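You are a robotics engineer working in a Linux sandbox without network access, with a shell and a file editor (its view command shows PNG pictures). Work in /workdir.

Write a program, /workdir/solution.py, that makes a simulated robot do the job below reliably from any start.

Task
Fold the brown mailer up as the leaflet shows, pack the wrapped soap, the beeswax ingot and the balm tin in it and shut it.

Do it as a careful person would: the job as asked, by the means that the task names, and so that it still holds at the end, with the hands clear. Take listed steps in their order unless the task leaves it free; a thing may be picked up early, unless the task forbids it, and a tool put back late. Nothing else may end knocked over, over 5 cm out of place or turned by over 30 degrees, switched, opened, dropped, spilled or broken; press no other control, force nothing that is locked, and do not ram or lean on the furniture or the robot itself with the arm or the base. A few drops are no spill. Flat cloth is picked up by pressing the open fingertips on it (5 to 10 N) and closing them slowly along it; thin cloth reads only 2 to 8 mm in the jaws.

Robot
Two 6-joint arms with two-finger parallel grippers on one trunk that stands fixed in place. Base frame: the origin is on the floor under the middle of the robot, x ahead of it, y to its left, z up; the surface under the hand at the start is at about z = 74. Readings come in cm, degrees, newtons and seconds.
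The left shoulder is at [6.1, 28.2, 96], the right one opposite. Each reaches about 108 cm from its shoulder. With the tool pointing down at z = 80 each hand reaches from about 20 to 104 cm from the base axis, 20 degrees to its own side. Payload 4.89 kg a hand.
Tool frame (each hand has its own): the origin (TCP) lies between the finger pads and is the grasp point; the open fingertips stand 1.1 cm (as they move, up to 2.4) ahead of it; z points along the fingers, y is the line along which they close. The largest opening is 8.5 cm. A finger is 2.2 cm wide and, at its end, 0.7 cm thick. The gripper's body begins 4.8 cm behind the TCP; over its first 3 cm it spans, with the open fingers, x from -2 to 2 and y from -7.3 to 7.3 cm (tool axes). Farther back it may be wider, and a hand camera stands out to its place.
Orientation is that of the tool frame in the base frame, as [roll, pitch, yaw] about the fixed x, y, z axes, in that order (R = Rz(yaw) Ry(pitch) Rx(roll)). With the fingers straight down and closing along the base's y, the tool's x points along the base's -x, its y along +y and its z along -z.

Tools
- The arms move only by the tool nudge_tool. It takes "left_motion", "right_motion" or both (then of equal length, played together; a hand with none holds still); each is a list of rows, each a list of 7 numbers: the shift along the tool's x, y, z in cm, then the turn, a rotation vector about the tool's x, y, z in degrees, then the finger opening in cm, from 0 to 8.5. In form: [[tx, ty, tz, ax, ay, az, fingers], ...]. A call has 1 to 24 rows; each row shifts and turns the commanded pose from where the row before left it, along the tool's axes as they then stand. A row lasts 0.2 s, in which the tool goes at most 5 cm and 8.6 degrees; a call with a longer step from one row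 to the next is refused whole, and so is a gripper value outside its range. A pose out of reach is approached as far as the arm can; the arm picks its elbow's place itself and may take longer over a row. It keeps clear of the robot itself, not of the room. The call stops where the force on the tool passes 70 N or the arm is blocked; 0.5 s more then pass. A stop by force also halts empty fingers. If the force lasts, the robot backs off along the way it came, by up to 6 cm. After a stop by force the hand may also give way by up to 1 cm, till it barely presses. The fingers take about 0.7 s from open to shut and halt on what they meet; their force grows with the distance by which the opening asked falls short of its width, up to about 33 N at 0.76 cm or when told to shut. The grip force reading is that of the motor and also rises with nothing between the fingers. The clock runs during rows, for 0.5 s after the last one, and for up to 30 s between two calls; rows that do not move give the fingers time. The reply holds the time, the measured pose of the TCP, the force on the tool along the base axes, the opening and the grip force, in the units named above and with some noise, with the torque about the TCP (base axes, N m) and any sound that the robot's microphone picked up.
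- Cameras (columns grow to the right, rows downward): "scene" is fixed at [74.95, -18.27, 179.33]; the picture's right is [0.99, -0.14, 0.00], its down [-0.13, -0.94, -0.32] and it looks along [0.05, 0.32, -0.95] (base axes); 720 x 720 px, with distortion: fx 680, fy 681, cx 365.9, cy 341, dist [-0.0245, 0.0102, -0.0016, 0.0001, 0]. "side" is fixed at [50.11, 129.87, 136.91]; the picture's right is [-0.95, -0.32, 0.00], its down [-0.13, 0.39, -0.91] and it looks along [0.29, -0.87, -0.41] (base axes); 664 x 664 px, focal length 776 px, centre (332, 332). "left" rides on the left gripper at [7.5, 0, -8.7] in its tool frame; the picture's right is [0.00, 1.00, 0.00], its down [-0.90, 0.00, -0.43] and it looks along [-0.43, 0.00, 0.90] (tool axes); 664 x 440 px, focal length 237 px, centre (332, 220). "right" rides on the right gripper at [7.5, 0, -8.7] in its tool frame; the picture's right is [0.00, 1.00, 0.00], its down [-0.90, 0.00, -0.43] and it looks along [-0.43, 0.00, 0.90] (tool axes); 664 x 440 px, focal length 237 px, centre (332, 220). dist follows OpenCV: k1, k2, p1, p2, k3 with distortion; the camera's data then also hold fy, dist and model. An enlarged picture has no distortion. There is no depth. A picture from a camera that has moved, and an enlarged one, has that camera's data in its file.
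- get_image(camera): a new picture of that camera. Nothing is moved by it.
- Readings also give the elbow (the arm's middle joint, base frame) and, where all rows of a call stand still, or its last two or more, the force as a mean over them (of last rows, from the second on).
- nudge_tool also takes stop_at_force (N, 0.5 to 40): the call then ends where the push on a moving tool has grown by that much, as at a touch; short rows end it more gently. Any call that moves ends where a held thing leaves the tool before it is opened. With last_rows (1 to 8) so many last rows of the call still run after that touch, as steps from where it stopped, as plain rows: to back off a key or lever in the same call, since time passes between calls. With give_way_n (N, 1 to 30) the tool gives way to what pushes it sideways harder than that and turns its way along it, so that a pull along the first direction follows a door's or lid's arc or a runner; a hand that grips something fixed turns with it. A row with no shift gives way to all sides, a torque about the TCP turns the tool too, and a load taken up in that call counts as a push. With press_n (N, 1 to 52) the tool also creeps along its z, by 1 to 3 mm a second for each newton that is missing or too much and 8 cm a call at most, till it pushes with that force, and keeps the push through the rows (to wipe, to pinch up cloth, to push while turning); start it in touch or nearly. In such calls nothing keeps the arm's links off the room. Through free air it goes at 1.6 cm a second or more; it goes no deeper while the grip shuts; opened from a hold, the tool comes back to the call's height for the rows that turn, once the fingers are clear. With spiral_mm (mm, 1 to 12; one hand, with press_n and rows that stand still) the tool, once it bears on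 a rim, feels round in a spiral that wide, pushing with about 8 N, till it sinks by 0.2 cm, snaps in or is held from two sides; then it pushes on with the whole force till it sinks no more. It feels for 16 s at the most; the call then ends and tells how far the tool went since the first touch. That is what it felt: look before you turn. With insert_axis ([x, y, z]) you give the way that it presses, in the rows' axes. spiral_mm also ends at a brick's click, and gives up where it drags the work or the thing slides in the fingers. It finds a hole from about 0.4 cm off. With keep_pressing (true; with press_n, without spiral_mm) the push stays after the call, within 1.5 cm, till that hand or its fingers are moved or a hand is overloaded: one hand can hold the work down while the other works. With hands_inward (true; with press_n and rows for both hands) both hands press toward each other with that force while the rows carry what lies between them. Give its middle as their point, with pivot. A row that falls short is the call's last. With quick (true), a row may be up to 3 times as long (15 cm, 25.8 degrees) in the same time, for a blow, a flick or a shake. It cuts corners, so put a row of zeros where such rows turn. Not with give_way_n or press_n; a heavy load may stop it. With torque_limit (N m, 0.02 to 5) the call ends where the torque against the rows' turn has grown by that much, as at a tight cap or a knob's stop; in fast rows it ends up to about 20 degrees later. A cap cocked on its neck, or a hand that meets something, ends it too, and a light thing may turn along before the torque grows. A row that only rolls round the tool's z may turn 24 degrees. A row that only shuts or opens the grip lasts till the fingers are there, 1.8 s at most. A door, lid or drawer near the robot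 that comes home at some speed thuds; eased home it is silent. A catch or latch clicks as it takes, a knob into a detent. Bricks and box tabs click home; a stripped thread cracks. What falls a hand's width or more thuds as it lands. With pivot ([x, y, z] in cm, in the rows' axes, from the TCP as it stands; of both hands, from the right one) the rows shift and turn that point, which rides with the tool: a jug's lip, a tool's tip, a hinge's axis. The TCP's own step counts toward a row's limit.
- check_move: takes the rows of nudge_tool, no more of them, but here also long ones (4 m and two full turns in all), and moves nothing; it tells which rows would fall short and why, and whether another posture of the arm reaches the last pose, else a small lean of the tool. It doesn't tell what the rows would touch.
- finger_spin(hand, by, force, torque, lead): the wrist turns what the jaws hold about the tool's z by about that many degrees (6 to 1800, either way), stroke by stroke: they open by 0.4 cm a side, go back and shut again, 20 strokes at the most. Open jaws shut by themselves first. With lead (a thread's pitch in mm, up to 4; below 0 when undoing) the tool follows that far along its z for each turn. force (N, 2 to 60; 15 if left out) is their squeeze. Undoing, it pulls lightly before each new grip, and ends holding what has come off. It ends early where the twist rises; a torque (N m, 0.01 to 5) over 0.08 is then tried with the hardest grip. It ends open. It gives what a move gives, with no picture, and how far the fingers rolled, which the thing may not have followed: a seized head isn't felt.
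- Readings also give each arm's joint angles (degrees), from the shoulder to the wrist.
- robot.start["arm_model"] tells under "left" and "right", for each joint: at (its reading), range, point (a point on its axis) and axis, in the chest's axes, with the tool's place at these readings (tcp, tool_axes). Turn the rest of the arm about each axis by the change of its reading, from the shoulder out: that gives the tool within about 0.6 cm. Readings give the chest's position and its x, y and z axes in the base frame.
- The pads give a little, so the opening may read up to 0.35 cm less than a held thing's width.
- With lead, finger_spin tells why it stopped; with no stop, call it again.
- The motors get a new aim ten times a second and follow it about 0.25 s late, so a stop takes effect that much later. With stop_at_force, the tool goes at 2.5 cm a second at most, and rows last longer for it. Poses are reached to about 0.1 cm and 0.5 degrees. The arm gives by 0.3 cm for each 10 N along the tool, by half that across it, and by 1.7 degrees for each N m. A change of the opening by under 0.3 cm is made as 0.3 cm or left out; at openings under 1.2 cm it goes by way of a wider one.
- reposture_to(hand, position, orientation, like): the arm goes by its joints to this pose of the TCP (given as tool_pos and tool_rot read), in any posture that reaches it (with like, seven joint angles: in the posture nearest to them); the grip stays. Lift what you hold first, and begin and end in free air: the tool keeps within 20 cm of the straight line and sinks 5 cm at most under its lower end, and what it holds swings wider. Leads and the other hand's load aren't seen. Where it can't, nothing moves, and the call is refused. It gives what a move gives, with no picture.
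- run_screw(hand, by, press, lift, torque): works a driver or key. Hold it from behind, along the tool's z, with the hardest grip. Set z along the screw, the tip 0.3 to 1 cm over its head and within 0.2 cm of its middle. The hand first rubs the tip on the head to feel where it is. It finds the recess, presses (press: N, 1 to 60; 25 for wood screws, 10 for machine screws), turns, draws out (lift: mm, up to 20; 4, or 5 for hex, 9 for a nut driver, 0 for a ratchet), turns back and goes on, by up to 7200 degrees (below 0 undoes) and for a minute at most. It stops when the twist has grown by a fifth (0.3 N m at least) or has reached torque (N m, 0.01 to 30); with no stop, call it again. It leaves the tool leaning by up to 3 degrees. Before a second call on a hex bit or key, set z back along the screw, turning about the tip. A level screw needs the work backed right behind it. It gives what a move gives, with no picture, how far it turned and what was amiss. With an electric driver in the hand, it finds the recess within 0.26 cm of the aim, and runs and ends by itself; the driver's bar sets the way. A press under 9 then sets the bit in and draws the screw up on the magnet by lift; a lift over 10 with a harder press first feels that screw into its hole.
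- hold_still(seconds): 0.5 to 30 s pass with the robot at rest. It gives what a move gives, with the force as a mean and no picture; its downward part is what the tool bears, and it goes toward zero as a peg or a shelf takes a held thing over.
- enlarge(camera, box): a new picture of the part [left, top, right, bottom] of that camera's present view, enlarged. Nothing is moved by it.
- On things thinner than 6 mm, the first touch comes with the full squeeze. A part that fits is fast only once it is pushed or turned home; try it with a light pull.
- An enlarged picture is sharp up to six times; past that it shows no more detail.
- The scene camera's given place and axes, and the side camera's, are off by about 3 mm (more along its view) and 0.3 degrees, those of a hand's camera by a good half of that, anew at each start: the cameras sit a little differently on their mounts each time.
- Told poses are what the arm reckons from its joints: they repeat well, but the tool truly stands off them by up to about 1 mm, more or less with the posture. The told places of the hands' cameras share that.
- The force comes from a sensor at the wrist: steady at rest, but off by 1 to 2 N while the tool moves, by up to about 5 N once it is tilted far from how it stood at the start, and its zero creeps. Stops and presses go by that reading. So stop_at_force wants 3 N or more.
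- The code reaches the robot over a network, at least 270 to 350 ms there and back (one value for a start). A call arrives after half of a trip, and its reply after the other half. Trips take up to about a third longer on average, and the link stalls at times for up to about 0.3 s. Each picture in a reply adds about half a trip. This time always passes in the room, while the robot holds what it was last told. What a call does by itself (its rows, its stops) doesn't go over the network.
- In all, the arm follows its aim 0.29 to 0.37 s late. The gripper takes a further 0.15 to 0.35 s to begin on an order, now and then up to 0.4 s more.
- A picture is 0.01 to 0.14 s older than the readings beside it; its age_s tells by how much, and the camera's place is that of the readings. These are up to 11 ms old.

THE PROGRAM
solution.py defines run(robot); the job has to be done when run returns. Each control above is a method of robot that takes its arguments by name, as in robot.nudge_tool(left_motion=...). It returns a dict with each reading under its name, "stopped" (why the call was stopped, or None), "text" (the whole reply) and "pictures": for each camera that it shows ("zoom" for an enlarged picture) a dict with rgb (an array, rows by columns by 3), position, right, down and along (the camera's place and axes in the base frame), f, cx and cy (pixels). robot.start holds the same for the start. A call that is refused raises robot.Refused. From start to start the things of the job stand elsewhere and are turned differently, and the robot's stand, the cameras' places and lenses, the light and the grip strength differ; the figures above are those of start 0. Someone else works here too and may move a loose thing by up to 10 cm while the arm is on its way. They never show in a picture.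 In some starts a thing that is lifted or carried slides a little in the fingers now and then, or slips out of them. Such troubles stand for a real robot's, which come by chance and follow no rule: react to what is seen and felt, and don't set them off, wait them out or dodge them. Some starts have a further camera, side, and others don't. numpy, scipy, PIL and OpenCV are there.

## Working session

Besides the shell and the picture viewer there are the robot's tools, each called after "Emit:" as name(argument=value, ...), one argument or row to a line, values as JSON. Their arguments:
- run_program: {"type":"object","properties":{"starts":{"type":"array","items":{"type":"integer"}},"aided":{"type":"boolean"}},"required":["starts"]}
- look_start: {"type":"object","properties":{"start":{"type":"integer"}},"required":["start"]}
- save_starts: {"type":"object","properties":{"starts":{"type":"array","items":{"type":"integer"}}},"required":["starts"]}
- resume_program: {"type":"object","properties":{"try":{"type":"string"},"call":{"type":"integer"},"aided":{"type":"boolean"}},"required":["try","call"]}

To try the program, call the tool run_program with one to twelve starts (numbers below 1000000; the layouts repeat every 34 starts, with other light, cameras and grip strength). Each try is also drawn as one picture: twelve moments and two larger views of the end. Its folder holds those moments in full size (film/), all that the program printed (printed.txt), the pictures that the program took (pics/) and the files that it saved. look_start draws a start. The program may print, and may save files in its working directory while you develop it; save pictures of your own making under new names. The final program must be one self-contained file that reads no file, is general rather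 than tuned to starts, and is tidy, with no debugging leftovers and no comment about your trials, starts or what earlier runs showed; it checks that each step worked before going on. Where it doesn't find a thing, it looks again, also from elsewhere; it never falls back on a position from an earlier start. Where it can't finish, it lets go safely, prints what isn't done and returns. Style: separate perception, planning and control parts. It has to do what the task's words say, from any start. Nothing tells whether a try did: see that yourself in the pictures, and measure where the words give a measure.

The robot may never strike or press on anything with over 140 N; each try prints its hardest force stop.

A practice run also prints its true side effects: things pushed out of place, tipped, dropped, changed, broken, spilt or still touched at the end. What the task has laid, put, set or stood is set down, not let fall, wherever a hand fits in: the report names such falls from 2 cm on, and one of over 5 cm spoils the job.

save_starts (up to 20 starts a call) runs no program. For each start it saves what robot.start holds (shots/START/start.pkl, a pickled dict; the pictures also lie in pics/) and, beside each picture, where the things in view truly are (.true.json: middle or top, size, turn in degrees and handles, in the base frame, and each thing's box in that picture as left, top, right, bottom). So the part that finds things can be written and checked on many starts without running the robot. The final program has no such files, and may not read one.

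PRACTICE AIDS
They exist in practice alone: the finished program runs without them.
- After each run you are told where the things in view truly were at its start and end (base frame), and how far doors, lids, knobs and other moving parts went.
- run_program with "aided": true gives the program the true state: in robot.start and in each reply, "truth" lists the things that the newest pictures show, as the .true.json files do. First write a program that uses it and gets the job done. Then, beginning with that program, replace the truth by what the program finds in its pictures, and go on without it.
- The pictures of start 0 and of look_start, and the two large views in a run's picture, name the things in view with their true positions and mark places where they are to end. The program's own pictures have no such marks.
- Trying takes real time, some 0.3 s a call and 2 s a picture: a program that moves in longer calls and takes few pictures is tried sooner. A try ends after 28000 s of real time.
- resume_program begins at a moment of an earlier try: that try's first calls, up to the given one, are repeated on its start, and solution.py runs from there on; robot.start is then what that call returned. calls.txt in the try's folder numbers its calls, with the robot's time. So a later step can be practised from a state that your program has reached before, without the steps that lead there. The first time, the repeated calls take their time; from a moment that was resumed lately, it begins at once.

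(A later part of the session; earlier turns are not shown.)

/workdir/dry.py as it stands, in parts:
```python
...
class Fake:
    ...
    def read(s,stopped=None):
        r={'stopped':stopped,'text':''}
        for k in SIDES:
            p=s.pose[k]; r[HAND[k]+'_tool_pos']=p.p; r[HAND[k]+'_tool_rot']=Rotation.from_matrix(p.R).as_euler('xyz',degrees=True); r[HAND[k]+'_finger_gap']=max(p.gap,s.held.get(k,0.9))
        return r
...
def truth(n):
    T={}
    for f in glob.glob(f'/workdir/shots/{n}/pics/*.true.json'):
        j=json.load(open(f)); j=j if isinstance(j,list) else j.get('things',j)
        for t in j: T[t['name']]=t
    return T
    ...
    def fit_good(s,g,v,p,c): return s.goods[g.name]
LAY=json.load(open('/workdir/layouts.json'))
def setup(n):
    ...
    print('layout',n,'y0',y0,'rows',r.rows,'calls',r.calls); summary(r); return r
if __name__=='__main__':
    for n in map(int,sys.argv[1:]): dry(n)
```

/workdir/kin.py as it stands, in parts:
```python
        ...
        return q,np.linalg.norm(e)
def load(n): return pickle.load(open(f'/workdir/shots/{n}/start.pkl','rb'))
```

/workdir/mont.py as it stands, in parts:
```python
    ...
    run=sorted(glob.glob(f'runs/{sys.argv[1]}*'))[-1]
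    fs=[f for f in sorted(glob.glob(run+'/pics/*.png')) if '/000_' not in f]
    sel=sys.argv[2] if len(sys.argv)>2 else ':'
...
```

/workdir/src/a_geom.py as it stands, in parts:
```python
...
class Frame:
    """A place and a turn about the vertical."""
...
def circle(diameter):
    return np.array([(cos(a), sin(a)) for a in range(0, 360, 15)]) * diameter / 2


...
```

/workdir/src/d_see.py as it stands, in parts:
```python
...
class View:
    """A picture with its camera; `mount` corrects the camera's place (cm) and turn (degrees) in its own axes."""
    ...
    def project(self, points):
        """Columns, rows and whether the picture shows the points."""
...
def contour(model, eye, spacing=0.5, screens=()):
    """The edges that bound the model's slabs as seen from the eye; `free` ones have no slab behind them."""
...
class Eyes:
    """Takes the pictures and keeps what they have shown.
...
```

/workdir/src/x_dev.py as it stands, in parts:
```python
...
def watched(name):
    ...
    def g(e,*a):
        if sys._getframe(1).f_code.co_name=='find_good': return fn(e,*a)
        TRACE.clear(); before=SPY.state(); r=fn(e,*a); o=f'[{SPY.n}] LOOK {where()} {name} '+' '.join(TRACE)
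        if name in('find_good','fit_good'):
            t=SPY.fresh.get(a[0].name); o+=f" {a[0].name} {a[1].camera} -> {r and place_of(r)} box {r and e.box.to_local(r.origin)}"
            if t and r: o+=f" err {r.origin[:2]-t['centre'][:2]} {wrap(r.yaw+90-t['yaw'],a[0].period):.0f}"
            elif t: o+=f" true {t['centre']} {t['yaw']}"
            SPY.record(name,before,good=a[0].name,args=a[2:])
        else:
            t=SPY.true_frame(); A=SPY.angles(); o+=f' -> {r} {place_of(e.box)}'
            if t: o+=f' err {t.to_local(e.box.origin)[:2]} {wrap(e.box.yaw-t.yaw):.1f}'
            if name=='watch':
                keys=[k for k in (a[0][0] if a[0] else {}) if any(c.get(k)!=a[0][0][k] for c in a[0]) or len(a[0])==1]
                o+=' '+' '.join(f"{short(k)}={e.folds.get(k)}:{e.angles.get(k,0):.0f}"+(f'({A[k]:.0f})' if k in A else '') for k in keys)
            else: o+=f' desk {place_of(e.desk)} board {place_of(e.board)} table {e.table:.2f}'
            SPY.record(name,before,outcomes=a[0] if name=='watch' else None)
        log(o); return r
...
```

```bash
cd /workdir; cat > lk.py <<'E'
"""loader for recorded looks"""
import pickle,glob,json,os
import numpy as np, cv2
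from PIL import Image
def load(run):
    run=glob.glob(f'/workdir/runs/{run}')[0]
    L=pickle.load(open(run+'/looks.pkl','rb'))
    fs=[f for f in sorted(glob.glob(run+'/pics/*.png')) if '/000_' not in f]
    for l in L:
        l['files']=[fs[i] for c,i,d,g in l['pics']]; l['run']=os.path.basename(run)
    return L
def at(run,n): return min(load(run),key=lambda l:abs(l['n']-n))
def pic(l,k):
    d=dict(l['pics'][k][2]); d['rgb']=np.array(Image.open(l['files'][k]).convert('RGB')); return d
def sheet(ims,cols,w,out='/workdir/pics/m.png',labels=None):
    ims=[cv2.resize(i,(w,int(i.shape[0]*w/i.shape[1])),interpolation=cv2.INTER_AREA if i.shape[1]>w else cv2.INTER_CUBIC) for i in ims]
    h=max(i.shape[0] for i in ims); rows=(len(ims)+cols-1)//cols
    W=np.zeros((rows*h,cols*w,3),np.uint8)
    for k,i in enumerate(ims):
        if i.ndim==2: i=np.dstack([i]*3)
        i=np.ascontiguousarray(i)
        if labels: cv2.putText(i,str(labels[k]),(3,14),0,0.45,(255,0,0),1,cv2.LINE_AA)
        W[k//cols*h:k//cols*h+i.shape[0],k%cols*w:k%cols*w+w]=i
    Image.fromarray(W).save(out)
if __name__=='__main__':
    import sys
    ims=[];lab=[]
    for a in sys.argv[2:]:
        run,n=a.split(':'); l=at(run,int(n))
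        for k in range(len(l['pics'])): ims.append(pic(l,k)['rgb']); lab.append(f"{run} {l['n']} {l['pics'][k][0]}")
    sheet(ims,3,int(sys.argv[1]),labels=lab)
E
cat > pt.py <<'E'
import sys,time
for _f in ('a_geom','d_see','c_plan'): exec(open(f'/workdir/src/{_f}.py').read())
from lk import *
np.set_printoptions(precision=2,suppress=True,linewidth=200)
def short(k): return k if isinstance(k,str) else 'LR'[k[1]>0]+k[0].replace('front ','f').replace('back ','b')
def views(l): return [View(c,pic(l,k),np.array(l['after']['mounts'][c]),g) for k,(c,i,d,g) in enumerate(l['pics'])]
def draw(v,model,k=2,screens=()):
    im=cv2.resize(v.picture['rgb'],None,fx=k,fy=k,interpolation=cv2.INTER_CUBIC)
    e=contour(model,v.eye,screens=screens); x,y,ok=v.project(e.points)
    for a,b,f in zip(x[ok],y[ok],e.free[ok]): cv2.circle(im,(int(((a+.5)*k-.5)*16),int(((b+.5)*k-.5)*16)),18,(255,0,0) if f else (0,80,255),-1,cv2.LINE_AA,4)
    return im
def eyes_of(l,which='before'):
    e=Eyes(None); S=l[which]; e.table=S['table']; e.mounts={k:np.array(v) for k,v in S['mounts'].items()}; e.folds=dict(S['folds']); e.angles=dict(S['angles'])
    e.desk,e.board,e.box=(S[k] and Frame(*S[k]) for k in('desk','board','box')); V_=views(l); e.mailer_views=lambda:V_; return e
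def shot(n):
    st=pickle.load(open(f'/workdir/shots/{n}/start.pkl','rb')); T={}
    for f in glob.glob(f'/workdir/shots/{n}/pics/*.true.json'):
        j=json.load(open(f)); j=j if isinstance(j,list) else j.get('things',j)
        for t in j: T[t['name']]=t
    return st,T
LAY=json.load(open('/workdir/layouts.json'))
E
python3 lk.py 520 048_start12:162 048_start12:168; cat /tmp/dry_all.txt
```

```text
layout 0 y0 22.0 rows 2172 calls 183
   turn_ears left ['elbow 148']
layout 1 y0 22.0 rows 2190 calls 183
   turn_ears left ['elbow 148']
layout 2 y0 22.0 rows 2212 calls 183
   turn_ears left ['elbow 148']
layout 3 y0 22.0 rows 2175 calls 183
   turn_ears left ['elbow 148']
layout 4 y0 24.0 rows 2204 calls 183
layout 5 y0 22.0 rows 2203 calls 183
   turn_ears left ['elbow 148']
layout 6 y0 22.0 rows 2188 calls 183
   turn_ears left ['elbow 148']
layout 7 y0 22.0 rows 2206 calls 184
   turn_ears left ['elbow 148']
layout 8 y0 22.0 rows 2202 calls 183
   turn_ears left ['elbow 148']
layout 9 y0 22.0 rows 2175 calls 183
   turn_ears left ['elbow 148']
layout 10 y0 24.0 rows 2271 calls 190
   FAIL bring the blank to the table's edge the mailer could not be brought to its place
   FAIL raise the back wall the mailer could not be brought to its place
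   FAIL raise the front wall the mailer could not be brought to its place
   FAIL turn in the left ears the mailer could not be brought to its place
   FAIL turn in the right ears the mailer could not be brought to its place
   FAIL roll and lock the right side wall the mailer could not be brought to its place
   FAIL roll and lock the left side wall the mailer could not be brought to its place
   FAIL bring the tray onto the table the mailer could not be brought to its place
   FAIL fold the right wing the mailer could not be brought to its place
   FAIL fold the left wing the mailer could not be brought to its place
   FAIL fold the tuck flap the mailer could not be brought to its place
   FAIL shut the lid the mailer could not be brought to its place
layout 11 y0 22.0 rows 35532 calls 2044
   drag<shift_mailer left ['err 1.2']
   hold_floor<drag left ['err 1.0']
   press<hold_floor left ['err 1.0']
   drag<shift_mailer left ['err 8.8']
   inspect<settle left ['err 6.1']
   hold_floor<drag left ['err 8.5']
   press<hold_floor left ['err 8.5']
   drag<shift_mailer left ['err 16.9']
   inspect<settle left ['err 13.8']
   hold_floor<drag left ['err 16.9']
   press<hold_floor left ['err 16.7']
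   drag<shift_mailer left ['err 25.7']
   inspect<settle left ['err 22.3']
   hold_floor<drag left ['err 24.4']
   press<hold_floor left ['err 24.2']
   drag<shift_mailer left ['err 33.4']
   inspect<settle left ['err 29.9']
   hold_floor<drag left ['err 34.7']
   press<hold_floor left ['err 34.4']
   drag<shift_mailer left ['err 44.2']
   inspect<settle left ['err 40.3']
   hold_floor<drag left ['err 41.2']
   press<hold_floor left ['err 41.2']
   drag<shift_mailer left ['err 51.3']
   inspect<settle left ['err 47.2']
   hold_floor<drag left ['err 53.5']
   press<hold_floor left ['err 53.2']
   drag<shift_mailer left ['err 63.5']
   inspect<settle left ['err 59.4']
   hold_floor<drag left ['err 64.5']
   press<hold_floor left ['err 64.1']
   drag<shift_mailer left ['err 74.7']
   inspect<settle left ['err 70.5']
   hold_floor<drag left ['err 72.8']
   press<hold_floor left ['err 72.9']
   drag<shift_mailer left ['err 83.8']
   inspect<settle left ['err 79.3']
   hold_floor<drag left ['err 85.4']
   press<hold_floor left ['err 85.2']
   drag<shift_mailer left ['err 96.2']
   inspect<settle left ['err 91.7']
   hold_floor<drag left ['err 96.4']
   press<hold_floor left ['err 96.2']
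   drag<shift_mailer left ['err 107.3']
   inspect<settle left ['err 102.9']
   hold_floor<drag left ['err 107.4']
   press<hold_floor left ['err 107.2']
   drag<shift_mailer left ['err 118.5']
   inspect<settle left ['err 114.0']
   hold_floor<drag left ['err 116.6']
   press<hold_floor left ['err 117.0']
   drag<shift_mailer left ['err 128.3']
   inspect<settle left ['err 123.5']
   hold_floor<drag left ['err 129.7']
   press<hold_floor left ['err 129.6']
   drag<shift_mailer left ['err 141.0']
   inspect<settle left ['err 136.4']
   hold_floor<drag left ['err 140.8']
   press<hold_floor left ['err 140.8']
   drag<shift_mailer left ['err 152.2']
   inspect<settle left ['err 147.6']
   hold_floor<drag left ['err 152.1']
   press<hold_floor left ['err 152.1']
   drag<shift_mailer left ['err 163.6']
   inspect<settle left ['err 158.9']
   hold_floor<drag left ['err 163.6']
   press<hold_floor left ['err 163.6']
   drag<shift_mailer left ['err 175.2']
   inspect<settle left ['err 170.5']
   hold_floor<drag left ['err 175.1']
   press<hold_floor left ['err 175.2']
   drag<shift_mailer left ['err 186.8']
   inspect<settle left ['err 182.1']
   hold_floor<drag left ['err 186.5']
   press<hold_floor left ['err 186.6']
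   drag<shift_mailer left ['err 198.2']
   inspect<settle left ['err 193.5']
   hold_floor<drag left ['err 198.0']
   press<hold_floor left ['err 198.1']
   drag<shift_mailer left ['err 209.8']
   inspect<settle left ['err 205.1']
   hold_floor<drag left ['err 209.7']
   press<hold_floor left ['err 209.9']
   drag<shift_mailer left ['err 221.6']
   inspect<settle left ['err 216.9']
   hold_floor<drag left ['err 221.4']
   press<hold_floor left ['err 221.5']
   drag<shift_mailer left ['err 233.2']
   inspect<settle left ['err 228.5']
   hold_floor<drag left ['err 232.8']
   press<hold_floor left ['err 233.0']
   drag<shift_mailer left ['err 244.7']
   inspect<settle left ['err 240.0']
   hold_floor<drag left ['err 244.7']
   press<hold_floor left ['err 244.8']
   drag<shift_mailer left ['err 256.6']
   inspect<settle left ['err 251.9']
   hold_floor<drag left ['err 256.4']
   press<hold_floor left ['err 256.6']
   drag<shift_mailer left ['err 268.4']
   inspect<settle left ['err 263.6']
   hold_floor<drag left ['err 267.8']
   press<hold_floor left ['err 268.1']
   drag<shift_mailer left ['err 279.9']
   inspect<settle left ['err 275.1']
   hold_floor<drag left ['err 279.8']
   press<hold_floor left ['err 280.0']
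   drag<shift_mailer left ['err 291.8']
   inspect<settle left ['err 287.1']
   hold_floor<drag left ['err 291.7']
   press<hold_floor left ['err 291.8']
   drag<shift_mailer left ['err 303.7']
   inspect<settle left ['err 298.9']
   hold_floor<drag left ['err 303.1']
   press<hold_floor left ['err 303.3']
   drag<shift_mailer left ['err 315.2']
   inspect<settle left ['err 310.4']
   hold_floor<drag left ['err 315.1']
   press<hold_floor left ['err 315.3']
   drag<shift_mailer left ['err 327.2']
   inspect<settle left ['err 322.4']
   hold_floor<drag left ['err 327.0']
   press<hold_floor left ['err 327.2']
   drag<shift_mailer left ['err 339.1']
   inspect<settle left ['err 334.3']
   hold_floor<drag left ['err 338.5']
   press<hold_floor left ['err 338.8']
   drag<shift_mailer left ['err 350.6']
   inspect<settle left ['err 345.8']
   hold_floor<drag left ['err 350.5']
   press<hold_floor left ['err 350.7']
   drag<shift_mailer left ['err 362.6']
   inspect<settle left ['err 357.9']
   hold_floor<drag left ['err 362.5']
   press<hold_floor left ['err 362.7']
   drag<shift_mailer left ['err 374.5']
   inspect<settle left ['err 369.8']
   hold_floor<drag left ['err 374.0']
   press<hold_floor left ['err 374.3']
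   drag<shift_mailer left ['err 386.1']
   inspect<settle left ['err 381.4']
   hold_floor<drag left ['err 386.0']
   press<hold_floor left ['err 386.3']
   drag<shift_mailer left ['err 398.2']
   inspect<settle left ['err 393.4']
   hold_floor<drag left ['err 398.0']
   press<hold_floor left ['err 398.2']
   drag<shift_mailer left ['err 410.1']
   inspect<settle left ['err 405.4']
   hold_floor<drag left ['err 409.6']
   press<hold_floor left ['err 409.8']
   drag<shift_mailer left ['err 421.7']
   inspect<settle left ['err 417.0']
   hold_floor<drag left ['err 421.6']
   press<hold_floor left ['err 421.9']
   drag<shift_mailer left ['err 433.8']
   inspect<settle left ['err 429.0']
   hold_floor<drag left ['err 433.6']
   press<hold_floor left ['err 433.8']
   drag<shift_mailer left ['err 445.7']
   inspect<settle left ['err 441.0']
   hold_floor<drag left ['err 445.2']
   press<hold_floor left ['err 445.5']
   drag<shift_mailer left ['err 457.4']
   inspect<settle left ['err 452.6']
   hold_floor<drag left ['err 457.3']
   press<hold_floor left ['err 457.5']
   drag<shift_mailer left ['err 469.4']
   inspect<settle left ['err 464.7']
   hold_floor<drag left ['err 469.3']
   press<hold_floor left ['err 469.5']
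   drag<shift_mailer left ['err 481.4']
   inspect<settle left ['err 476.7']
   hold_floor<drag left ['err 480.9']
   press<hold_floor left ['err 481.2']
   drag<shift_mailer left ['err 493.1']
   inspect<settle left ['err 488.3']
   hold_floor<drag left ['err 493.0']
   press<hold_floor left ['err 493.2']
   drag<shift_mailer left ['err 505.1']
   inspect<settle left ['err 500.4']
   hold_floor<drag left ['err 505.0']
   press<hold_floor left ['err 505.2']
   drag<shift_mailer left ['err 517.1']
   inspect<settle left ['err 512.4']
   hold_floor<drag left ['err 516.6']
   press<hold_floor left ['err 516.9']
   drag<shift_mailer left ['err 528.8']
   inspect<settle left ['err 524.0']
   hold_floor<drag left ['err 528.7']
   press<hold_floor left ['err 528.9']
   drag<shift_mailer left ['err 540.9']
   inspect<settle left ['err 536.1']
   hold_floor<drag left ['err 540.7']
   press<hold_floor left ['err 541.0']
   drag<shift_mailer left ['err 552.9']
   inspect<settle left ['err 548.2']
   hold_floor<drag left ['err 552.4']
   press<hold_floor left ['err 552.6']
   drag<shift_mailer left ['err 564.5']
   inspect<settle left ['err 559.8']
   hold_floor<drag left ['err 564.5']
   press<hold_floor left ['err 564.7']
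   drag<shift_mailer left ['err 576.6']
   inspect<settle left ['err 571.9']
   hold_floor<drag left ['err 576.5']
   press<hold_floor left ['err 576.7']
   drag<shift_mailer left ['err 588.7']
   inspect<settle left ['err 583.9']
   hold_floor<drag left ['err 588.1']
   press<hold_floor left ['err 588.4']
   drag<shift_mailer left ['err 600.3']
   inspect<settle left ['err 595.6']
   hold_floor<drag left ['err 600.3']
   press<hold_floor left ['err 600.5']
   drag<shift_mailer left ['err 612.4']
   inspect<settle left ['err 607.7']
   hold_floor<drag left ['err 612.3']
   press<hold_floor left ['err 612.5']
   drag<shift_mailer left ['err 624.5']
   inspect<settle left ['err 619.7']
   hold_floor<drag left ['err 623.9']
   press<hold_floor left ['err 624.1']
   drag<shift_mailer left ['err 636.1']
   inspect<settle left ['err 631.4']
   hold_floor<drag left ['err 636.1']
   press<hold_floor left ['err 636.3']
   drag<shift_mailer left ['err 645.8']
   inspect<settle left ['err 641.1']
   hold_floor<drag left ['err 645.8']
   press<hold_floor left ['err 646.0']
   drag<shift_mailer left ['err 658.0']
   inspect<settle left ['err 653.3']
   hold_floor<drag left ['err 657.7']
   press<hold_floor left ['err 657.9']
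   drag<shift_mailer left ['err 669.9']
   inspect<settle left ['err 665.2']
   hold_floor<drag left ['err 669.8']
   press<hold_floor left ['err 670.0']
   drag<shift_mailer left ['err 681.9']
   inspect<settle left ['err 677.3']
   hold_floor<drag left ['err 681.7']
   press<hold_floor left ['err 681.9']
   drag<shift_mailer left ['err 693.8']
   inspect<settle left ['err 689.1']
   hold_floor<drag left ['err 693.6']
   press<hold_floor left ['err 693.8']
   drag<shift_mailer left ['err 705.7']
   inspect<settle left ['err 701.0']
   hold_floor<drag left ['err 705.6']
   press<hold_floor left ['err 705.8']
   drag<shift_mailer left ['err 717.8']
   inspect<settle left ['err 713.1']
   hold_floor<drag left ['err 717.5']
   press<hold_floor left ['err 717.7']
   drag<shift_mailer left ['err 729.7']
   inspect<settle left ['err 725.0']
   hold_floor<drag left ['err 729.4']
   press<hold_floor left ['err 729.6']
   drag<shift_mailer left ['err 741.6']
   inspect<settle left ['err 736.9']
   seek<pack right ['err 598.8']
   pick<fetch right ['err 594.4']
   fetch<pack right ['pan 82.4', 'err 825.1', 'arms -10.1']
   set_down<fetch right ['pan 82.5', 'err 825.3', 'arms -10.1']
   push_aside<fetch right ['pan 82.5', 'err 825.1', 'arms -9.9']
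   seek<pack right ['pan 82.5', 'err 824.3', 'arms -10.3']
   pack right ['pan 82.4', 'err 820.1', 'arms -10.2']
   seek<pack right ['pan 81.5', 'err 800.5', 'arms -9.3']
   pick<fetch right ['err 594.7']
   fetch<pack right ['pan 83.2', 'err 823.1', 'arms -10.6']
   set_down<fetch right ['pan 83.4', 'err 823.3', 'arms -10.5']
   push_aside<fetch right ['pan 83.5', 'err 825.7', 'arms -10.3']
   seek<pack right ['pan 83.5', 'err 824.0', 'arms -10.4']
   pack right ['pan 83.4', 'err 820.1', 'arms -10.6']
   seek<pack right ['pan 82.5', 'err 800.5', 'arms -10.5']
   pick<fetch right ['err 594.9']
   fetch<pack right ['pan 83.3', 'err 823.6', 'arms -9.8']
   set_down<fetch right ['pan 83.5', 'err 823.8', 'arms -9.7']
   seek<pack right ['pan 83.5', 'err 823.7', 'arms -9.7']
   pack right ['pan 83.5', 'err 820.1', 'arms -9.9']
   drag<shift_mailer right ['pan 82.5', 'err 796.0', 'arms -9.7']
   hold_floor<drag left ['err 741.5']
   press<hold_floor left ['err 741.7']
   drag<shift_mailer left ['err 753.6']
   inspect<settle left ['err 748.9']
   hold_floor<drag left ['err 753.4']
   press<hold_floor left ['err 753.6']
   drag<shift_mailer left ['err 765.5']
   inspect<settle left ['err 760.9']
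   hold_floor<drag left ['err 765.3']
   press<hold_floor left ['err 765.5']
   drag<shift_mailer left ['err 777.4']
   inspect<settle left ['err 772.7']
   hold_floor<drag left ['err 777.3']
   press<hold_floor left ['err 777.5']
   drag<shift_mailer left ['err 789.5']
   inspect<settle left ['err 784.8']
   hold_floor<drag left ['err 789.3']
   press<hold_floor left ['err 789.4']
   drag<shift_mailer left ['err 801.4']
   inspect<settle left ['err 796.7']
   hold_floor<drag left ['err 801.2']
   press<hold_floor left ['err 801.3']
   drag<shift_mailer left ['err 813.3']
   inspect<settle left ['err 808.6']
   hold_floor<drag left ['err 813.2']
   press<hold_floor left ['err 813.4']
   drag<shift_mailer left ['err 825.3']
   inspect<settle left ['err 820.7']
   hold_floor<drag left ['err 825.1']
   press<hold_floor left ['err 825.3']
   drag<shift_mailer left ['err 837.3']
   inspect<settle left ['err 832.6']
   hold_floor<drag left ['err 837.1']
   press<hold_floor left ['err 837.2']
   drag<shift_mailer left ['err 849.2']
   inspect<settle left ['err 844.5']
   hold_floor<drag left ['err 849.1']
   press<hold_floor left ['err 849.2']
   drag<shift_mailer left ['err 861.2']
   inspect<settle left ['err 856.5']
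   hold_floor<drag left ['err 861.0']
   press<hold_floor left ['err 861.2']
   drag<shift_mailer left ['err 873.2']
   inspect<settle left ['err 868.5']
   hold_floor<drag left ['err 873.0']
   press<hold_floor left ['err 873.1']
   drag<shift_mailer left ['err 885.1']
   inspect<settle left ['err 880.4']
   hold_floor<drag left ['err 885.0']
   press<hold_floor left ['err 885.1']
   drag<shift_mailer left ['err 897.1']
   inspect<settle left ['err 892.4']
   hold_floor<drag left ['err 896.9']
   press<hold_floor left ['err 897.1']
   drag<shift_mailer left ['err 909.0']
   inspect<settle left ['err 904.4']
   hold_floor<drag left ['err 908.9']
< truncated lines 373-993 >
...shift_mailer left ['err 157.6']
   inspect<settle left ['err 153.0']
   hold_floor<drag left ['err 157.4']
   press<hold_floor left ['err 157.4']
   drag<shift_mailer left ['err 168.9']
   inspect<settle left ['err 164.3']
   hold_floor<drag left ['err 168.6']
   press<hold_floor left ['err 168.7']
   drag<shift_mailer left ['err 180.3']
   inspect<settle left ['err 175.6']
   hold_floor<drag left ['err 180.4']
   press<hold_floor left ['err 180.5']
   drag<shift_mailer left ['err 192.1']
   inspect<settle left ['err 187.4']
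   hold_floor<drag left ['err 191.9']
   press<hold_floor left ['err 192.0']
   drag<shift_mailer left ['err 203.7']
   inspect<settle left ['err 199.0']
   hold_floor<drag left ['err 203.4']
   press<hold_floor left ['err 203.5']
   drag<shift_mailer left ['err 215.2']
   inspect<settle left ['err 210.4']
   hold_floor<drag left ['err 215.0']
   press<hold_floor left ['err 215.2']
   drag<shift_mailer left ['err 226.9']
   inspect<settle left ['err 222.1']
   hold_floor<drag left ['err 226.8']
   press<hold_floor left ['err 226.9']
   drag<shift_mailer left ['err 238.6']
   inspect<settle left ['err 233.9']
   hold_floor<drag left ['err 238.4']
   press<hold_floor left ['err 238.5']
   drag<shift_mailer left ['err 250.3']
   inspect<settle left ['err 245.6']
   hold_floor<drag left ['err 249.9']
   press<hold_floor left ['err 250.1']
   drag<shift_mailer left ['err 261.9']
   inspect<settle left ['err 257.2']
   hold_floor<drag left ['err 261.8']
   press<hold_floor left ['err 262.0']
   drag<shift_mailer left ['err 273.8']
   inspect<settle left ['err 269.1']
   hold_floor<drag left ['err 273.6']
   press<hold_floor left ['err 273.7']
   drag<shift_mailer left ['err 285.5']
   inspect<settle left ['err 280.8']
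   hold_floor<drag left ['err 285.1']
   press<hold_floor left ['err 285.3']
   drag<shift_mailer left ['err 297.1']
   inspect<settle left ['err 292.4']
   hold_floor<drag left ['err 297.0']
   press<hold_floor left ['err 297.2']
   drag<shift_mailer left ['err 309.1']
   inspect<settle left ['err 304.3']
   hold_floor<drag left ['err 308.9']
   press<hold_floor left ['err 309.1']
   drag<shift_mailer left ['err 320.9']
   inspect<settle left ['err 316.2']
   hold_floor<drag left ['err 320.4']
   press<hold_floor left ['err 320.7']
   drag<shift_mailer left ['err 332.5']
   inspect<settle left ['err 327.7']
   hold_floor<drag left ['err 332.4']
   press<hold_floor left ['err 332.6']
   drag<shift_mailer left ['err 344.5']
   inspect<settle left ['err 339.7']
   hold_floor<drag left ['err 344.3']
   press<hold_floor left ['err 344.5']
   drag<shift_mailer left ['err 356.4']
   inspect<settle left ['err 351.6']
   hold_floor<drag left ['err 355.9']
   press<hold_floor left ['err 356.1']
   drag<shift_mailer left ['err 368.0']
   inspect<settle left ['err 363.2']
   hold_floor<drag left ['err 367.9']
   press<hold_floor left ['err 368.1']
   drag<shift_mailer left ['err 380.0']
   inspect<settle left ['err 375.2']
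   hold_floor<drag left ['err 379.8']
   press<hold_floor left ['err 380.0']
   drag<shift_mailer left ['err 391.9']
   inspect<settle left ['err 387.2']
   hold_floor<drag left ['err 391.4']
   press<hold_floor left ['err 391.7']
   drag<shift_mailer left ['err 403.6']
   inspect<settle left ['err 398.8']
   hold_floor<drag left ['err 403.4']
   press<hold_floor left ['err 403.7']
   drag<shift_mailer left ['err 415.6']
   inspect<settle left ['err 410.8']
   hold_floor<drag left ['err 415.4']
   press<hold_floor left ['err 415.6']
   drag<shift_mailer left ['err 427.5']
   inspect<settle left ['err 422.8']
   hold_floor<drag left ['err 427.0']
   press<hold_floor left ['err 427.3']
   drag<shift_mailer left ['err 439.2']
   inspect<settle left ['err 434.4']
   hold_floor<drag left ['err 439.0']
   press<hold_floor left ['err 439.3']
   drag<shift_mailer left ['err 451.2']
   inspect<settle left ['err 446.5']
   hold_floor<drag left ['err 451.0']
   press<hold_floor left ['err 451.2']
   drag<shift_mailer left ['err 463.2']
   inspect<settle left ['err 458.4']
   hold_floor<drag left ['err 462.7']
   press<hold_floor left ['err 462.9']
   drag<shift_mailer left ['err 474.8']
   inspect<settle left ['err 470.1']
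   hold_floor<drag left ['err 474.7']
   press<hold_floor left ['err 475.0']
   drag<shift_mailer left ['err 486.9']
   inspect<settle left ['err 482.1']
   hold_floor<drag left ['err 486.7']
   press<hold_floor left ['err 486.9']
   drag<shift_mailer left ['err 498.9']
   inspect<settle left ['err 494.1']
   hold_floor<drag left ['err 498.4']
   press<hold_floor left ['err 498.6']
   drag<shift_mailer left ['err 510.6']
   inspect<settle left ['err 505.8']
   hold_floor<drag left ['err 510.4']
   press<hold_floor left ['err 510.7']
   drag<shift_mailer left ['err 522.6']
   inspect<settle left ['err 517.9']
   hold_floor<drag left ['err 522.4']
   press<hold_floor left ['err 522.7']
   drag<shift_mailer left ['err 534.6']
   inspect<settle left ['err 529.9']
   hold_floor<drag left ['err 534.1']
   press<hold_floor left ['err 534.4']
   drag<shift_mailer left ['err 546.3']
   inspect<settle left ['err 541.6']
   hold_floor<drag left ['err 546.2']
   press<hold_floor left ['err 546.4']
   drag<shift_mailer left ['err 558.4']
   inspect<settle left ['err 553.6']
   hold_floor<drag left ['err 558.2']
   press<hold_floor left ['err 558.4']
   drag<shift_mailer left ['err 570.4']
   inspect<settle left ['err 565.6']
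   hold_floor<drag left ['err 569.9']
   press<hold_floor left ['err 570.1']
   drag<shift_mailer left ['err 582.1']
   inspect<settle left ['err 577.3']
   hold_floor<drag left ['err 582.0']
   press<hold_floor left ['err 582.2']
   drag<shift_mailer left ['err 594.1']
   inspect<settle left ['err 589.4']
   hold_floor<drag left ['err 594.0']
   press<hold_floor left ['err 594.2']
   drag<shift_mailer left ['err 606.2']
   inspect<settle left ['err 601.4']
   hold_floor<drag left ['err 605.7']
   press<hold_floor left ['err 605.9']
   drag<shift_mailer left ['err 617.8']
   inspect<settle left ['err 613.1']
   hold_floor<drag left ['err 617.8']
   press<hold_floor left ['err 618.0']
   drag<shift_mailer left ['err 629.9']
   inspect<settle left ['err 625.2']
   hold_floor<drag left ['err 629.8']
   press<hold_floor left ['err 630.0']
   drag<shift_mailer left ['err 639.6']
   inspect<settle left ['err 634.9']
   hold_floor<drag left ['err 639.2']
   press<hold_floor left ['err 639.5']
   drag<shift_mailer left ['err 651.4']
   inspect<settle left ['err 646.7']
   hold_floor<drag left ['err 651.5']
   press<hold_floor left ['err 651.6']
   drag<shift_mailer left ['err 663.6']
   inspect<settle left ['err 658.9']
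   hold_floor<drag left ['err 663.3']
   press<hold_floor left ['err 663.5']
   drag<shift_mailer left ['err 675.5']
   inspect<settle left ['err 670.8']
   hold_floor<drag left ['err 675.2']
   press<hold_floor left ['err 675.4']
   drag<shift_mailer left ['err 687.3']
   inspect<settle left ['err 682.6']
   hold_floor<drag left ['err 687.3']
   press<hold_floor left ['err 687.4']
   drag<shift_mailer left ['err 699.4']
   inspect<settle left ['err 694.7']
   hold_floor<drag left ['err 699.1']
   press<hold_floor left ['err 699.3']
   drag<shift_mailer left ['err 711.3']
   inspect<settle left ['err 706.6']
   hold_floor<drag left ['err 711.0']
   press<hold_floor left ['err 711.2']
   drag<shift_mailer left ['err 723.2']
   inspect<settle left ['err 718.5']
   hold_floor<drag left ['err 723.1']
   press<hold_floor left ['err 723.3']
   drag<shift_mailer left ['err 735.2']
   inspect<settle left ['err 730.6']
   seek<pack right ['pan 49.3', 'err 678.8']
   pick<fetch right ['pan 49.3', 'err 674.4']
   fetch<pack right ['pan 83.4', 'err 818.3', 'arms -10.7']
   set_down<fetch right ['pan 83.6', 'err 818.4', 'arms -10.4']
   push_aside<fetch right ['pan 83.5', 'err 818.2', 'arms -10.3']
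   seek<pack right ['pan 83.5', 'err 817.6', 'arms -10.3']
   pack right ['pan 83.4', 'err 813.8', 'arms -10.6']
   seek<pack right ['pan 82.3', 'err 796.5', 'arms -10.2']
   pick<fetch right ['pan 49.8', 'err 674.6']
   fetch<pack right ['pan 81.3', 'err 816.5', 'arms -9.7']
   set_down<fetch right ['pan 81.4', 'err 816.6', 'arms -10.0']
   push_aside<fetch right ['pan 81.6', 'err 818.5', 'arms -9.9']
   seek<pack right ['pan 81.5', 'err 817.1', 'arms -9.8']
   pack right ['pan 81.5', 'err 813.3', 'arms -9.5']
   seek<pack right ['pan 80.5', 'err 796.0', 'arms -9.4']
   pick<fetch right ['pan 47.8', 'err 673.9']
   fetch<pack right ['pan 82.9', 'err 817.2', 'arms -10.5']
   set_down<fetch right ['pan 83.1', 'err 817.3', 'arms -10.5']
   seek<pack right ['pan 83.1', 'err 817.3', 'arms -10.5']
   pack right ['pan 83.0', 'err 813.9', 'arms -10.6']
   drag<shift_mailer right ['pan 81.9', 'err 792.2', 'arms -9.8']
   hold_floor<drag left ['err 735.0']
   press<hold_floor left ['err 735.2']
   drag<shift_mailer left ['err 747.1']
   inspect<settle left ['err 742.5']
   hold_floor<drag left ['err 746.9']
   press<hold_floor left ['err 747.1']
   drag<shift_mailer left ['err 759.0']
   inspect<settle left ['err 754.3']
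   hold_floor<drag left ['err 759.0']
   press<hold_floor left ['err 759.1']
   drag<shift_mailer left ['err 771.1']
   inspect<settle left ['err 766.4']
   hold_floor<drag left ['err 770.9']
   press<hold_floor left ['err 771.0']
   drag<shift_mailer left ['err 783.0']
   inspect<settle left ['err 778.3']
   hold_floor<drag left ['err 782.8']
   press<hold_floor left ['err 783.0']
   drag<shift_mailer left ['err 794.9']
   inspect<settle left ['err 790.2']
   hold_floor<drag left ['err 794.8']
   press<hold_floor left ['err 795.0']
   drag<shift_mailer left ['err 806.9']
   inspect<settle left ['err 802.3']
   hold_floor<drag left ['err 806.8']
   press<hold_floor left ['err 806.9']
   drag<shift_mailer left ['err 818.9']
   inspect<settle left ['err 814.2']
   hold_floor<drag left ['err 818.7']
   press<hold_floor left ['err 818.8']
   drag<shift_mailer left ['err 830.8']
   inspect<settle left ['err 826.1']
   hold_floor<drag left ['err 830.7']
   press<hold_floor left ['err 830.9']
   drag<shift_mailer left ['err 842.8']
   inspect<settle left ['err 838.2']
   hold_floor<drag left ['err 842.6']
   press<hold_floor left ['err 842.8']
   drag<shift_mailer left ['err 854.8']
   inspect<settle left ['err 850.1']
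   hold_floor<drag left ['err 854.6']
   press<hold_floor left ['err 854.7']
   drag<shift_mailer left ['err 866.7']
   inspect<settle left ['err 862.0']
   hold_floor<drag left ['err 866.6']
   press<hold_floor left ['err 866.7']
   drag<shift_mailer left ['err 878.7']
   inspect<settle left ['err 874.0']
   hold_floor<drag left ['err 878.5']
   press<hold_floor left ['err 878.7']
   drag<shift_mailer left ['err 890.7']
   inspect<settle left ['err 886.0']
   hold_floor<drag left ['err 890.4']
   press<hold_floor left ['err 890.6']
   drag<shift_mailer left ['err 902.6']
   inspect<settle left ['err 897.9']
   hold_floor<drag left ['err 902.5']
   press<hold_floor left ['err 902.6']
   drag<shift_mailer left ['err 914.6']
   inspect<settle left ['err 910.0']
   hold_floor<drag left ['err 914.4']
   press<hold_floor left ['err 914.6']
   drag<shift_mailer left ['err 926.5']
   inspect<settle left ['err 921.9']
   hold_floor<drag left ['err 926.4']
   press<hold_floor left ['err 926.5']
   drag<shift_mailer left ['err 938.5']
   inspect<settle left ['err 933.8']
   hold_floor<drag left ['err 938.4']
   press<hold_floor left ['err 938.5']
   drag<shift_mailer left ['err 950.5']
   inspect<settle left ['err 945.8']
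   hold_floor<drag left ['err 950.3']
   press<hold_floor left ['err 950.5']
   drag<shift_mailer left ['err 962.5']
   inspect<settle left ['err 957.8']
   hold_floor<drag left ['err 962.3']
   press<hold_floor left ['err 962.4']
   drag<shift_mailer left ['err 974.4']
   inspect<settle left ['err 969.7']
   hold_floor<drag left ['err 974.3']
   press<hold_floor left ['err 974.4']
   drag<shift_mailer left ['err 986.4']
   inspect<settle left ['err 981.8']
   hold_floor<drag left ['err 986.2']
   press<hold_floor left ['err 986.4']
   drag<shift_mailer left ['err 998.4']
   inspect<settle left ['err 993.7']
   hold_floor<drag left ['err 998.2']
   press<hold_floor left ['err 998.3']
   drag<shift_mailer left ['err 1010.3']
   inspect<settle left ['err 1005.7']
   hold_floor<drag left ['err 1010.2']
   press<hold_floor left ['err 1010.3']
   drag<shift_mailer left ['err 1022.3']
   inspect<settle left ['err 1017.7']
   hold_floor<drag left ['err 1022.2']
   press<hold_floor left ['err 1022.3']
   drag<shift_mailer left ['err 1034.3']
   inspect<settle left ['err 1029.6']
   hold_floor<drag left ['err 1034.1']
   press<hold_floor left ['err 1034.2']
   drag<shift_mailer left ['err 1046.2']
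   inspect<settle left ['err 1041.6']
   hold_floor<drag left ['err 1046.1']
   press<hold_floor left ['err 1046.3']
   drag<shift_mailer left ['err 1058.2']
   inspect<settle left ['err 1053.6']
   hold_floor<drag left ['err 1058.1']
   press<hold_floor left ['err 1058.2']
   drag<shift_mailer left ['err 1070.2']
   inspect<settle left ['err 1065.6']
   hold_floor<drag left ['err 1070.0']
   press<hold_floor left ['err 1070.2']
   drag<shift_mailer left ['err 1082.2']
   inspect<settle left ['err 1077.5']
   hold_floor<drag left ['err 1082.0']
   press<hold_floor left ['err 1082.2']
   drag<shift_mailer left ['err 1094.2']
   inspect<settle left ['err 1089.5']
   hold_floor<drag left ['err 1094.0']
   press<hold_floor left ['err 1094.1']
   drag<shift_mailer left ['err 1106.1']
   inspect<settle left ['err 1101.5']
   hold_floor<drag left ['err 1106.0']
   press<hold_floor left ['err 1106.1']
   drag<shift_mailer left ['err 1118.1']
   inspect<settle left ['err 1113.4']
   hold_floor<drag left ['err 1118.0']
   press<hold_floor left ['err 1118.1']
   drag<shift_mailer left ['err 1130.1']
   inspect<settle left ['err 1125.5']
   hold_floor<drag left ['err 1129.9']
   press<hold_floor left ['err 1130.1']
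   drag<shift_mailer left ['err 1142.0']
   inspect<settle left ['err 1137.4']
   hold_floor<drag left ['err 1141.9']
   press<hold_floor left ['err 1142.0']
   drag<shift_mailer left ['err 1154.0']
   inspect<settle left ['err 1149.4']
   hold_floor<drag left ['err 1153.9']
   press<hold_floor left ['err 1154.0']
   drag<shift_mailer left ['err 1166.0']
   inspect<settle left ['err 1161.4']
layout 26 y0 22.0 rows 2225 calls 183
   turn_ears left ['elbow 148']
layout 27 y0 22.0 rows 2178 calls 183
   turn_ears left ['elbow 148']
layout 28 y0 25.0 rows 2219 calls 183
layout 29 y0 31.5 rows 2223 calls 183
   raise_back right ['pan 47.5']
   press<raise_back right ['pan 47.5']
   raise_front right ['pan 47.4']
layout 30 y0 22.0 rows 2176 calls 183
   turn_ears left ['elbow 148']
layout 31 y0 22.5 rows 2169 calls 183
layout 32 y0 22.0 rows 2208 calls 183
   turn_ears left ['elbow 148']
layout 33 y0 22.0 rows 2176 calls 183
   turn_ears left ['elbow 148']
```

View /workdir/pics/m.png

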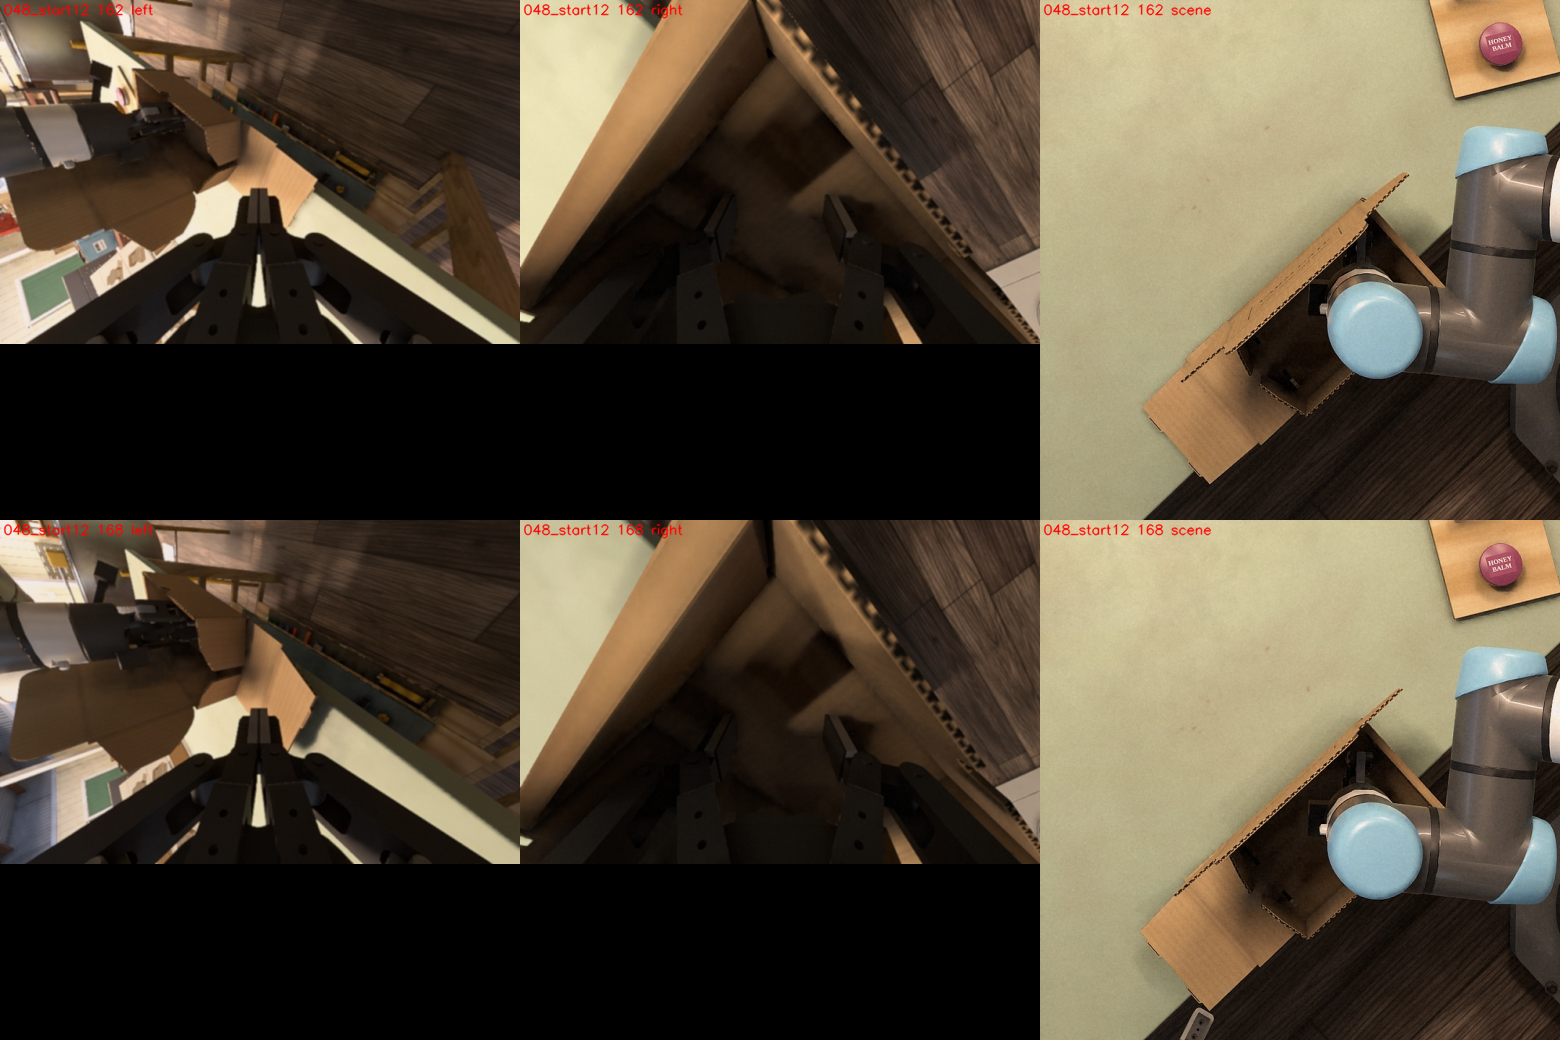

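```bash
cd /workdir; grep -B1 -m3 FAIL /tmp/dry_all.txt | head -3; grep -E "^layout" /tmp/dry_all.txt | awk '$6>3000{print $2}' | xargs; ./lg 048_start16 +1 200 | sed -n '/^STEP 8/,/^STEP 12/p' | grep -E "LOOK|TOUCH|LEFT-TOOL|PRINT" | sed 's/LOOK //; s/find_good/fg/' | cut -c1-175; ./lg 048_start16 +1 170 | sed -n '/^STEP 12/,$p' | grep -E "LOOK|fold_flap|PRINT" | head -24
```

```text
layout 10 y0 24.0 rows 2271 calls 190
   FAIL bring the blank to the table's edge the mailer could not be brought to its place
   FAIL raise the back wall the mailer could not be brought to its place
11 23 25
[191] confirm<pinch_wall watch s0.81 667 =0.84 -> True [ 61.63 21.83 -89.7 ] err [0.04 0.03] -0.2 
[198] inspect<settle watch s0.77 805 808 =0.88 -> True [ 69.71 22.04 -90.14] err [0.08 0.11] -0.1 
[200] seek<pack fg s0.99 s0.99 =0.73 wrapped soap right -> [94.76 -7.11 34.29] box [29.09 25.12 0.9 ] err [ 0.16 -0.11] -4
[205] pick<fetch fg s0.42 s0.99 =0.94 wrapped soap right -> [94.72 -7.21 37.19] box [29.19 25.09 0.9 ] err [ 0.12 -0.21] -1
[207] pick<fetch t=455.8 TOUCH | r [29.2 25.17 1.64] F[1 0 1] g7.21 p18
[208] pick<fetch fit_good =0.96 wrapped soap right -> [94.72 -7.19 37.17] box [29.16 25.09 0.9 ] err [ 0.12 -0.19] -1
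[212] fetch<pack t=464.4 LEFT-TOOL | r [15.66 -1.65 9.09] F[0 1 1] g1.68 p32
[215] seek<pack fg s0.21 s0.25 wrapped soap right -> None box None true [67.6, 1.0, 74.9] 0.0
[216] seek<pack fg s0.37 s0.40 wrapped soap scene -> None box None true [67.6, 1.0, 74.9] 0.0
[218] seek<pack fg s1.00 s0.50 wrapped soap right -> None box None true [67.6, 1.0, 74.9] 0.0
[219] seek<pack fg s1.00 s0.96 =0.98 wrapped soap scene -> [67.56 0.93 90.14] box [21.11 -2.1 0. ] err [-0.04 -0.07] 0
[222] pick<fetch fg s0.46 s0.95 =0.95 wrapped soap right -> [67.79 0.99 90.1 ] box [21.05 -1.87 0. ] err [ 0.19 -0.01] 0
[224] pick<fetch t=483.4 TOUCH | r [20.94 -1.88 0.41] F[-1 0 2] g7.21 p28
[225] pick<fetch fit_good =0.95 wrapped soap right -> [67.75 0.97 90.84] box [21.07 -1.9 0. ] err [ 0.15 -0.03] 1
[232] confirm<fetch watch s0.70 663 =0.83 -> True [ 69.73 22.07 -89.8 ] err [0.05 0.13] 0.2 
[234] set_down<fetch t=501.1 TOUCH | r [-2.33 0.41 1. ] F[0 1 2] g4.8 p41
[240] seek<pack fg s0.52 s0.96 =0.98 wrapped soap right -> [70.06 27.82 90.87] box [-5.75 0.35 0.3 ] err [ 0.16 -0.08] -0
[243] seek<pack fg s1.00 =1.00 balm tin right -> [ 81.72 -17.08 0.16] box [39.19 11.85 0.9 ] err [ 0.12 -0.08] 7
[246] pick<fetch fg s1.00 =1.00 balm tin right -> [ 81.63 -17.09 0.25] box [39.2 11.76 0.9 ] err [ 0.03 -0.09] 7
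[248] pick<fetch t=526.9 TOUCH | r [39.11 11.85 1.26] F[-1 1 2] g7.4 p10
[249] pick<fetch fit_good =1.00 balm tin right -> [ 81.59 -17.06 0.41] box [39.17 11.72 0.9 ] err [-0.01 -0.06] 7
[256] confirm<fetch watch s0.67 665 =0.83 -> True [ 69.75 22.02 -89.88] err [0.1 0.15] 0.1 
[259] set_down<fetch t=548.6 TOUCH | r [2.13 1.58 0.91] F[0 2 2] g4.92 p38
[265] seek<pack fg s1.00 =1.00 balm tin right -> [71.73 16.87 0.59] box [5.15 1.97 0.3 ] err [0.13 0.07] 4
[268] seek<pack fg s1.00 =0.86 beeswax ingot right -> [ 88.33 -12.08 37.46] box [34.14 18.5 0.9 ] err [ 0.23 -0.08] -1
[271] pick<fetch fg s0.98 =0.92 beeswax ingot right -> [ 88.28 -12.26 37.42] box [34.32 18.46 0.9 ] err [ 0.18 -0.26] -1
[273] pick<fetch t=575.7 TOUCH | r [34.29 18.68 1.29] F[0 0 2] g5.55 p16
[274] pick<fetch fit_good =0.90 beeswax ingot right -> [ 88.27 -12.26 37.02] box [34.32 18.45 0.9 ] err [ 0.17 -0.26] -1
[281] confirm<fetch watch s0.74 711 =0.86 -> True [ 69.73 22.05 -89.87] err [0.07 0.13] 0.1 
[283] set_down<fetch t=594.7 TOUCH | r [-0.04 0.61 0.95] F[0 0 2] g3.2 p40
[286] seek<pack fg s1.00 =1.00 beeswax ingot right -> [70.06 22.12 89.87] box [-0.07 0.33 0.3 ] err [0.16 0.02] -0
[291] LOOK confirm<pinch_wall watch s0.76 755 756 =0.89 -> True [ 69.68 22.08 -90.11] err [0.04 0.08] -0.1 
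[303] LOOK inspect watch s0.82 741 689 614 =0.86 -> True [ 69.53 22.06 -90.1 ] err [0.08 0.01] -0.3 Rwing=88:87(89)
[307] LOOK confirm<pinch_wall watch s0.73 568 =0.81 -> True [ 69.6 22.06 -89.87] err [0.09 0.1 ] -0.1 
[319] LOOK inspect watch s0.84 815 741 680 814 741 680 =0.89 -> True [ 69.52 22.1 -90.13] err [0.1 0.08] -0.1 Lwing=88:87(88)
[323] LOOK confirm<pinch_wall watch s0.78 686 687 =0.86 -> True [ 69.57 22.09 -89.93] err [0.11 0.17] 0.1 
[325] hold_wall<fold_flap t=704.5 | r [ 9.99 -2.26 4.43] F[ 3 -2 17] g0.96 p37
[326] fold_flap t=710.4 | l [-3.24 6.49 25.39] F[-1 -1 0] g3.08 p-5 | r [ 9.98 -2.24 4.44] F[ 1 -1 16] g0.96 p37
[327] fold_flap t=712.7 | l [-2.16 6.52 22.61] F[ 0 -1 0] g0.28 p-4 | r [ 9.98 -2.24 4.44] F[ 1 -2 17] g0.96 p37
[328] fold_flap t=717.6 | l [-2.12 3.89 19.53] F[ 2 0 -1] g0.36 p-7 | r [ 9.89 -2.14 4.43] F[-1 2 16] g0.96 p37
[329] fold_flap t=725.5 | r [ 9.86 -2.12 4.43] F[-2 2 16] g0.96 p37
[330] fold_flap t=729.6 | l [-4.64 -0.73 25.26] F[ 0 1 -2] g3.0 p-10 | r [ 9.87 -2.12 4.41] F[ 0 3 14] g0.96 p37
[331] free_wall<fold_flap t=732.7 | r [16.01 -4.33 13.46] F[-1 1 1] g3.16 p34
[335] LOOK inspect watch s0.88 792 792 659 =0.91 -> True [ 69.55 22.11 -90.38] err [0.11 0.05] -0.3 flap=28:58(56)
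[339] LOOK confirm<pinch_wall watch s0.79 652 =0.87 -> True [ 69.61 22.11 -90.13] err [0.09 0.12] 0.1 
[341] hold_wall<fold_flap t=749.8 | r [ 9.95 -2.3 4.45] F[ 1 1 15] g0.96 p37
[342] fold_flap t=755.5 | l [-9.66 -0.4 25.63] F[-1 0 -2] g2.84 p-16 | r [ 9.93 -2.3 4.44] F[ 1 -1 15] g0.96 p37
[343] fold_flap t=758.8 | l [-2.12 4.69 21.38] F[ 1 0 -2] g0.32 p-6 | r [ 9.93 -2.3 4.43] F[ 1 0 14] g0.96 p37
[344] fold_flap t=761.7 | l [-2.11 4.08 19.52] F[ 2 0 -1] g0.32 p-7 | r [ 9.86 -2.23 4.43] F[-2 2 14] g0.96 p37
[345] fold_flap t=769.5 | r [ 9.87 -2.22 4.43] F[-1 2 14] g0.96 p37
[346] fold_flap t=773.9 | l [-4.64 -0.64 25.19] F[ 0 1 -2] g3.0 p-10 | r [ 9.87 -2.22 4.4 ] F[-1 3 14] g0.96 p37
[347] free_wall<fold_flap t=776.8 | r [15.97 -4.36 13.42] F[-1 2 0] g3.16 p34
[351] LOOK inspect watch s0.88 790 790 657 =0.91 -> True [ 69.51 22.17 -90.4 ] err [0.09 0.07] -0.4 flap=28:58(56)
[355] LOOK confirm<pinch_wall watch s0.79 654 653 =0.85 -> True [ 69.56 22.16 -90.18] err [0.07 0.15] 0.0 
[357] hold_wall<fold_flap t=794.4 | r [ 9.96 -2.36 4.5 ] F[ 1 -1 17] g0.96 p37
```

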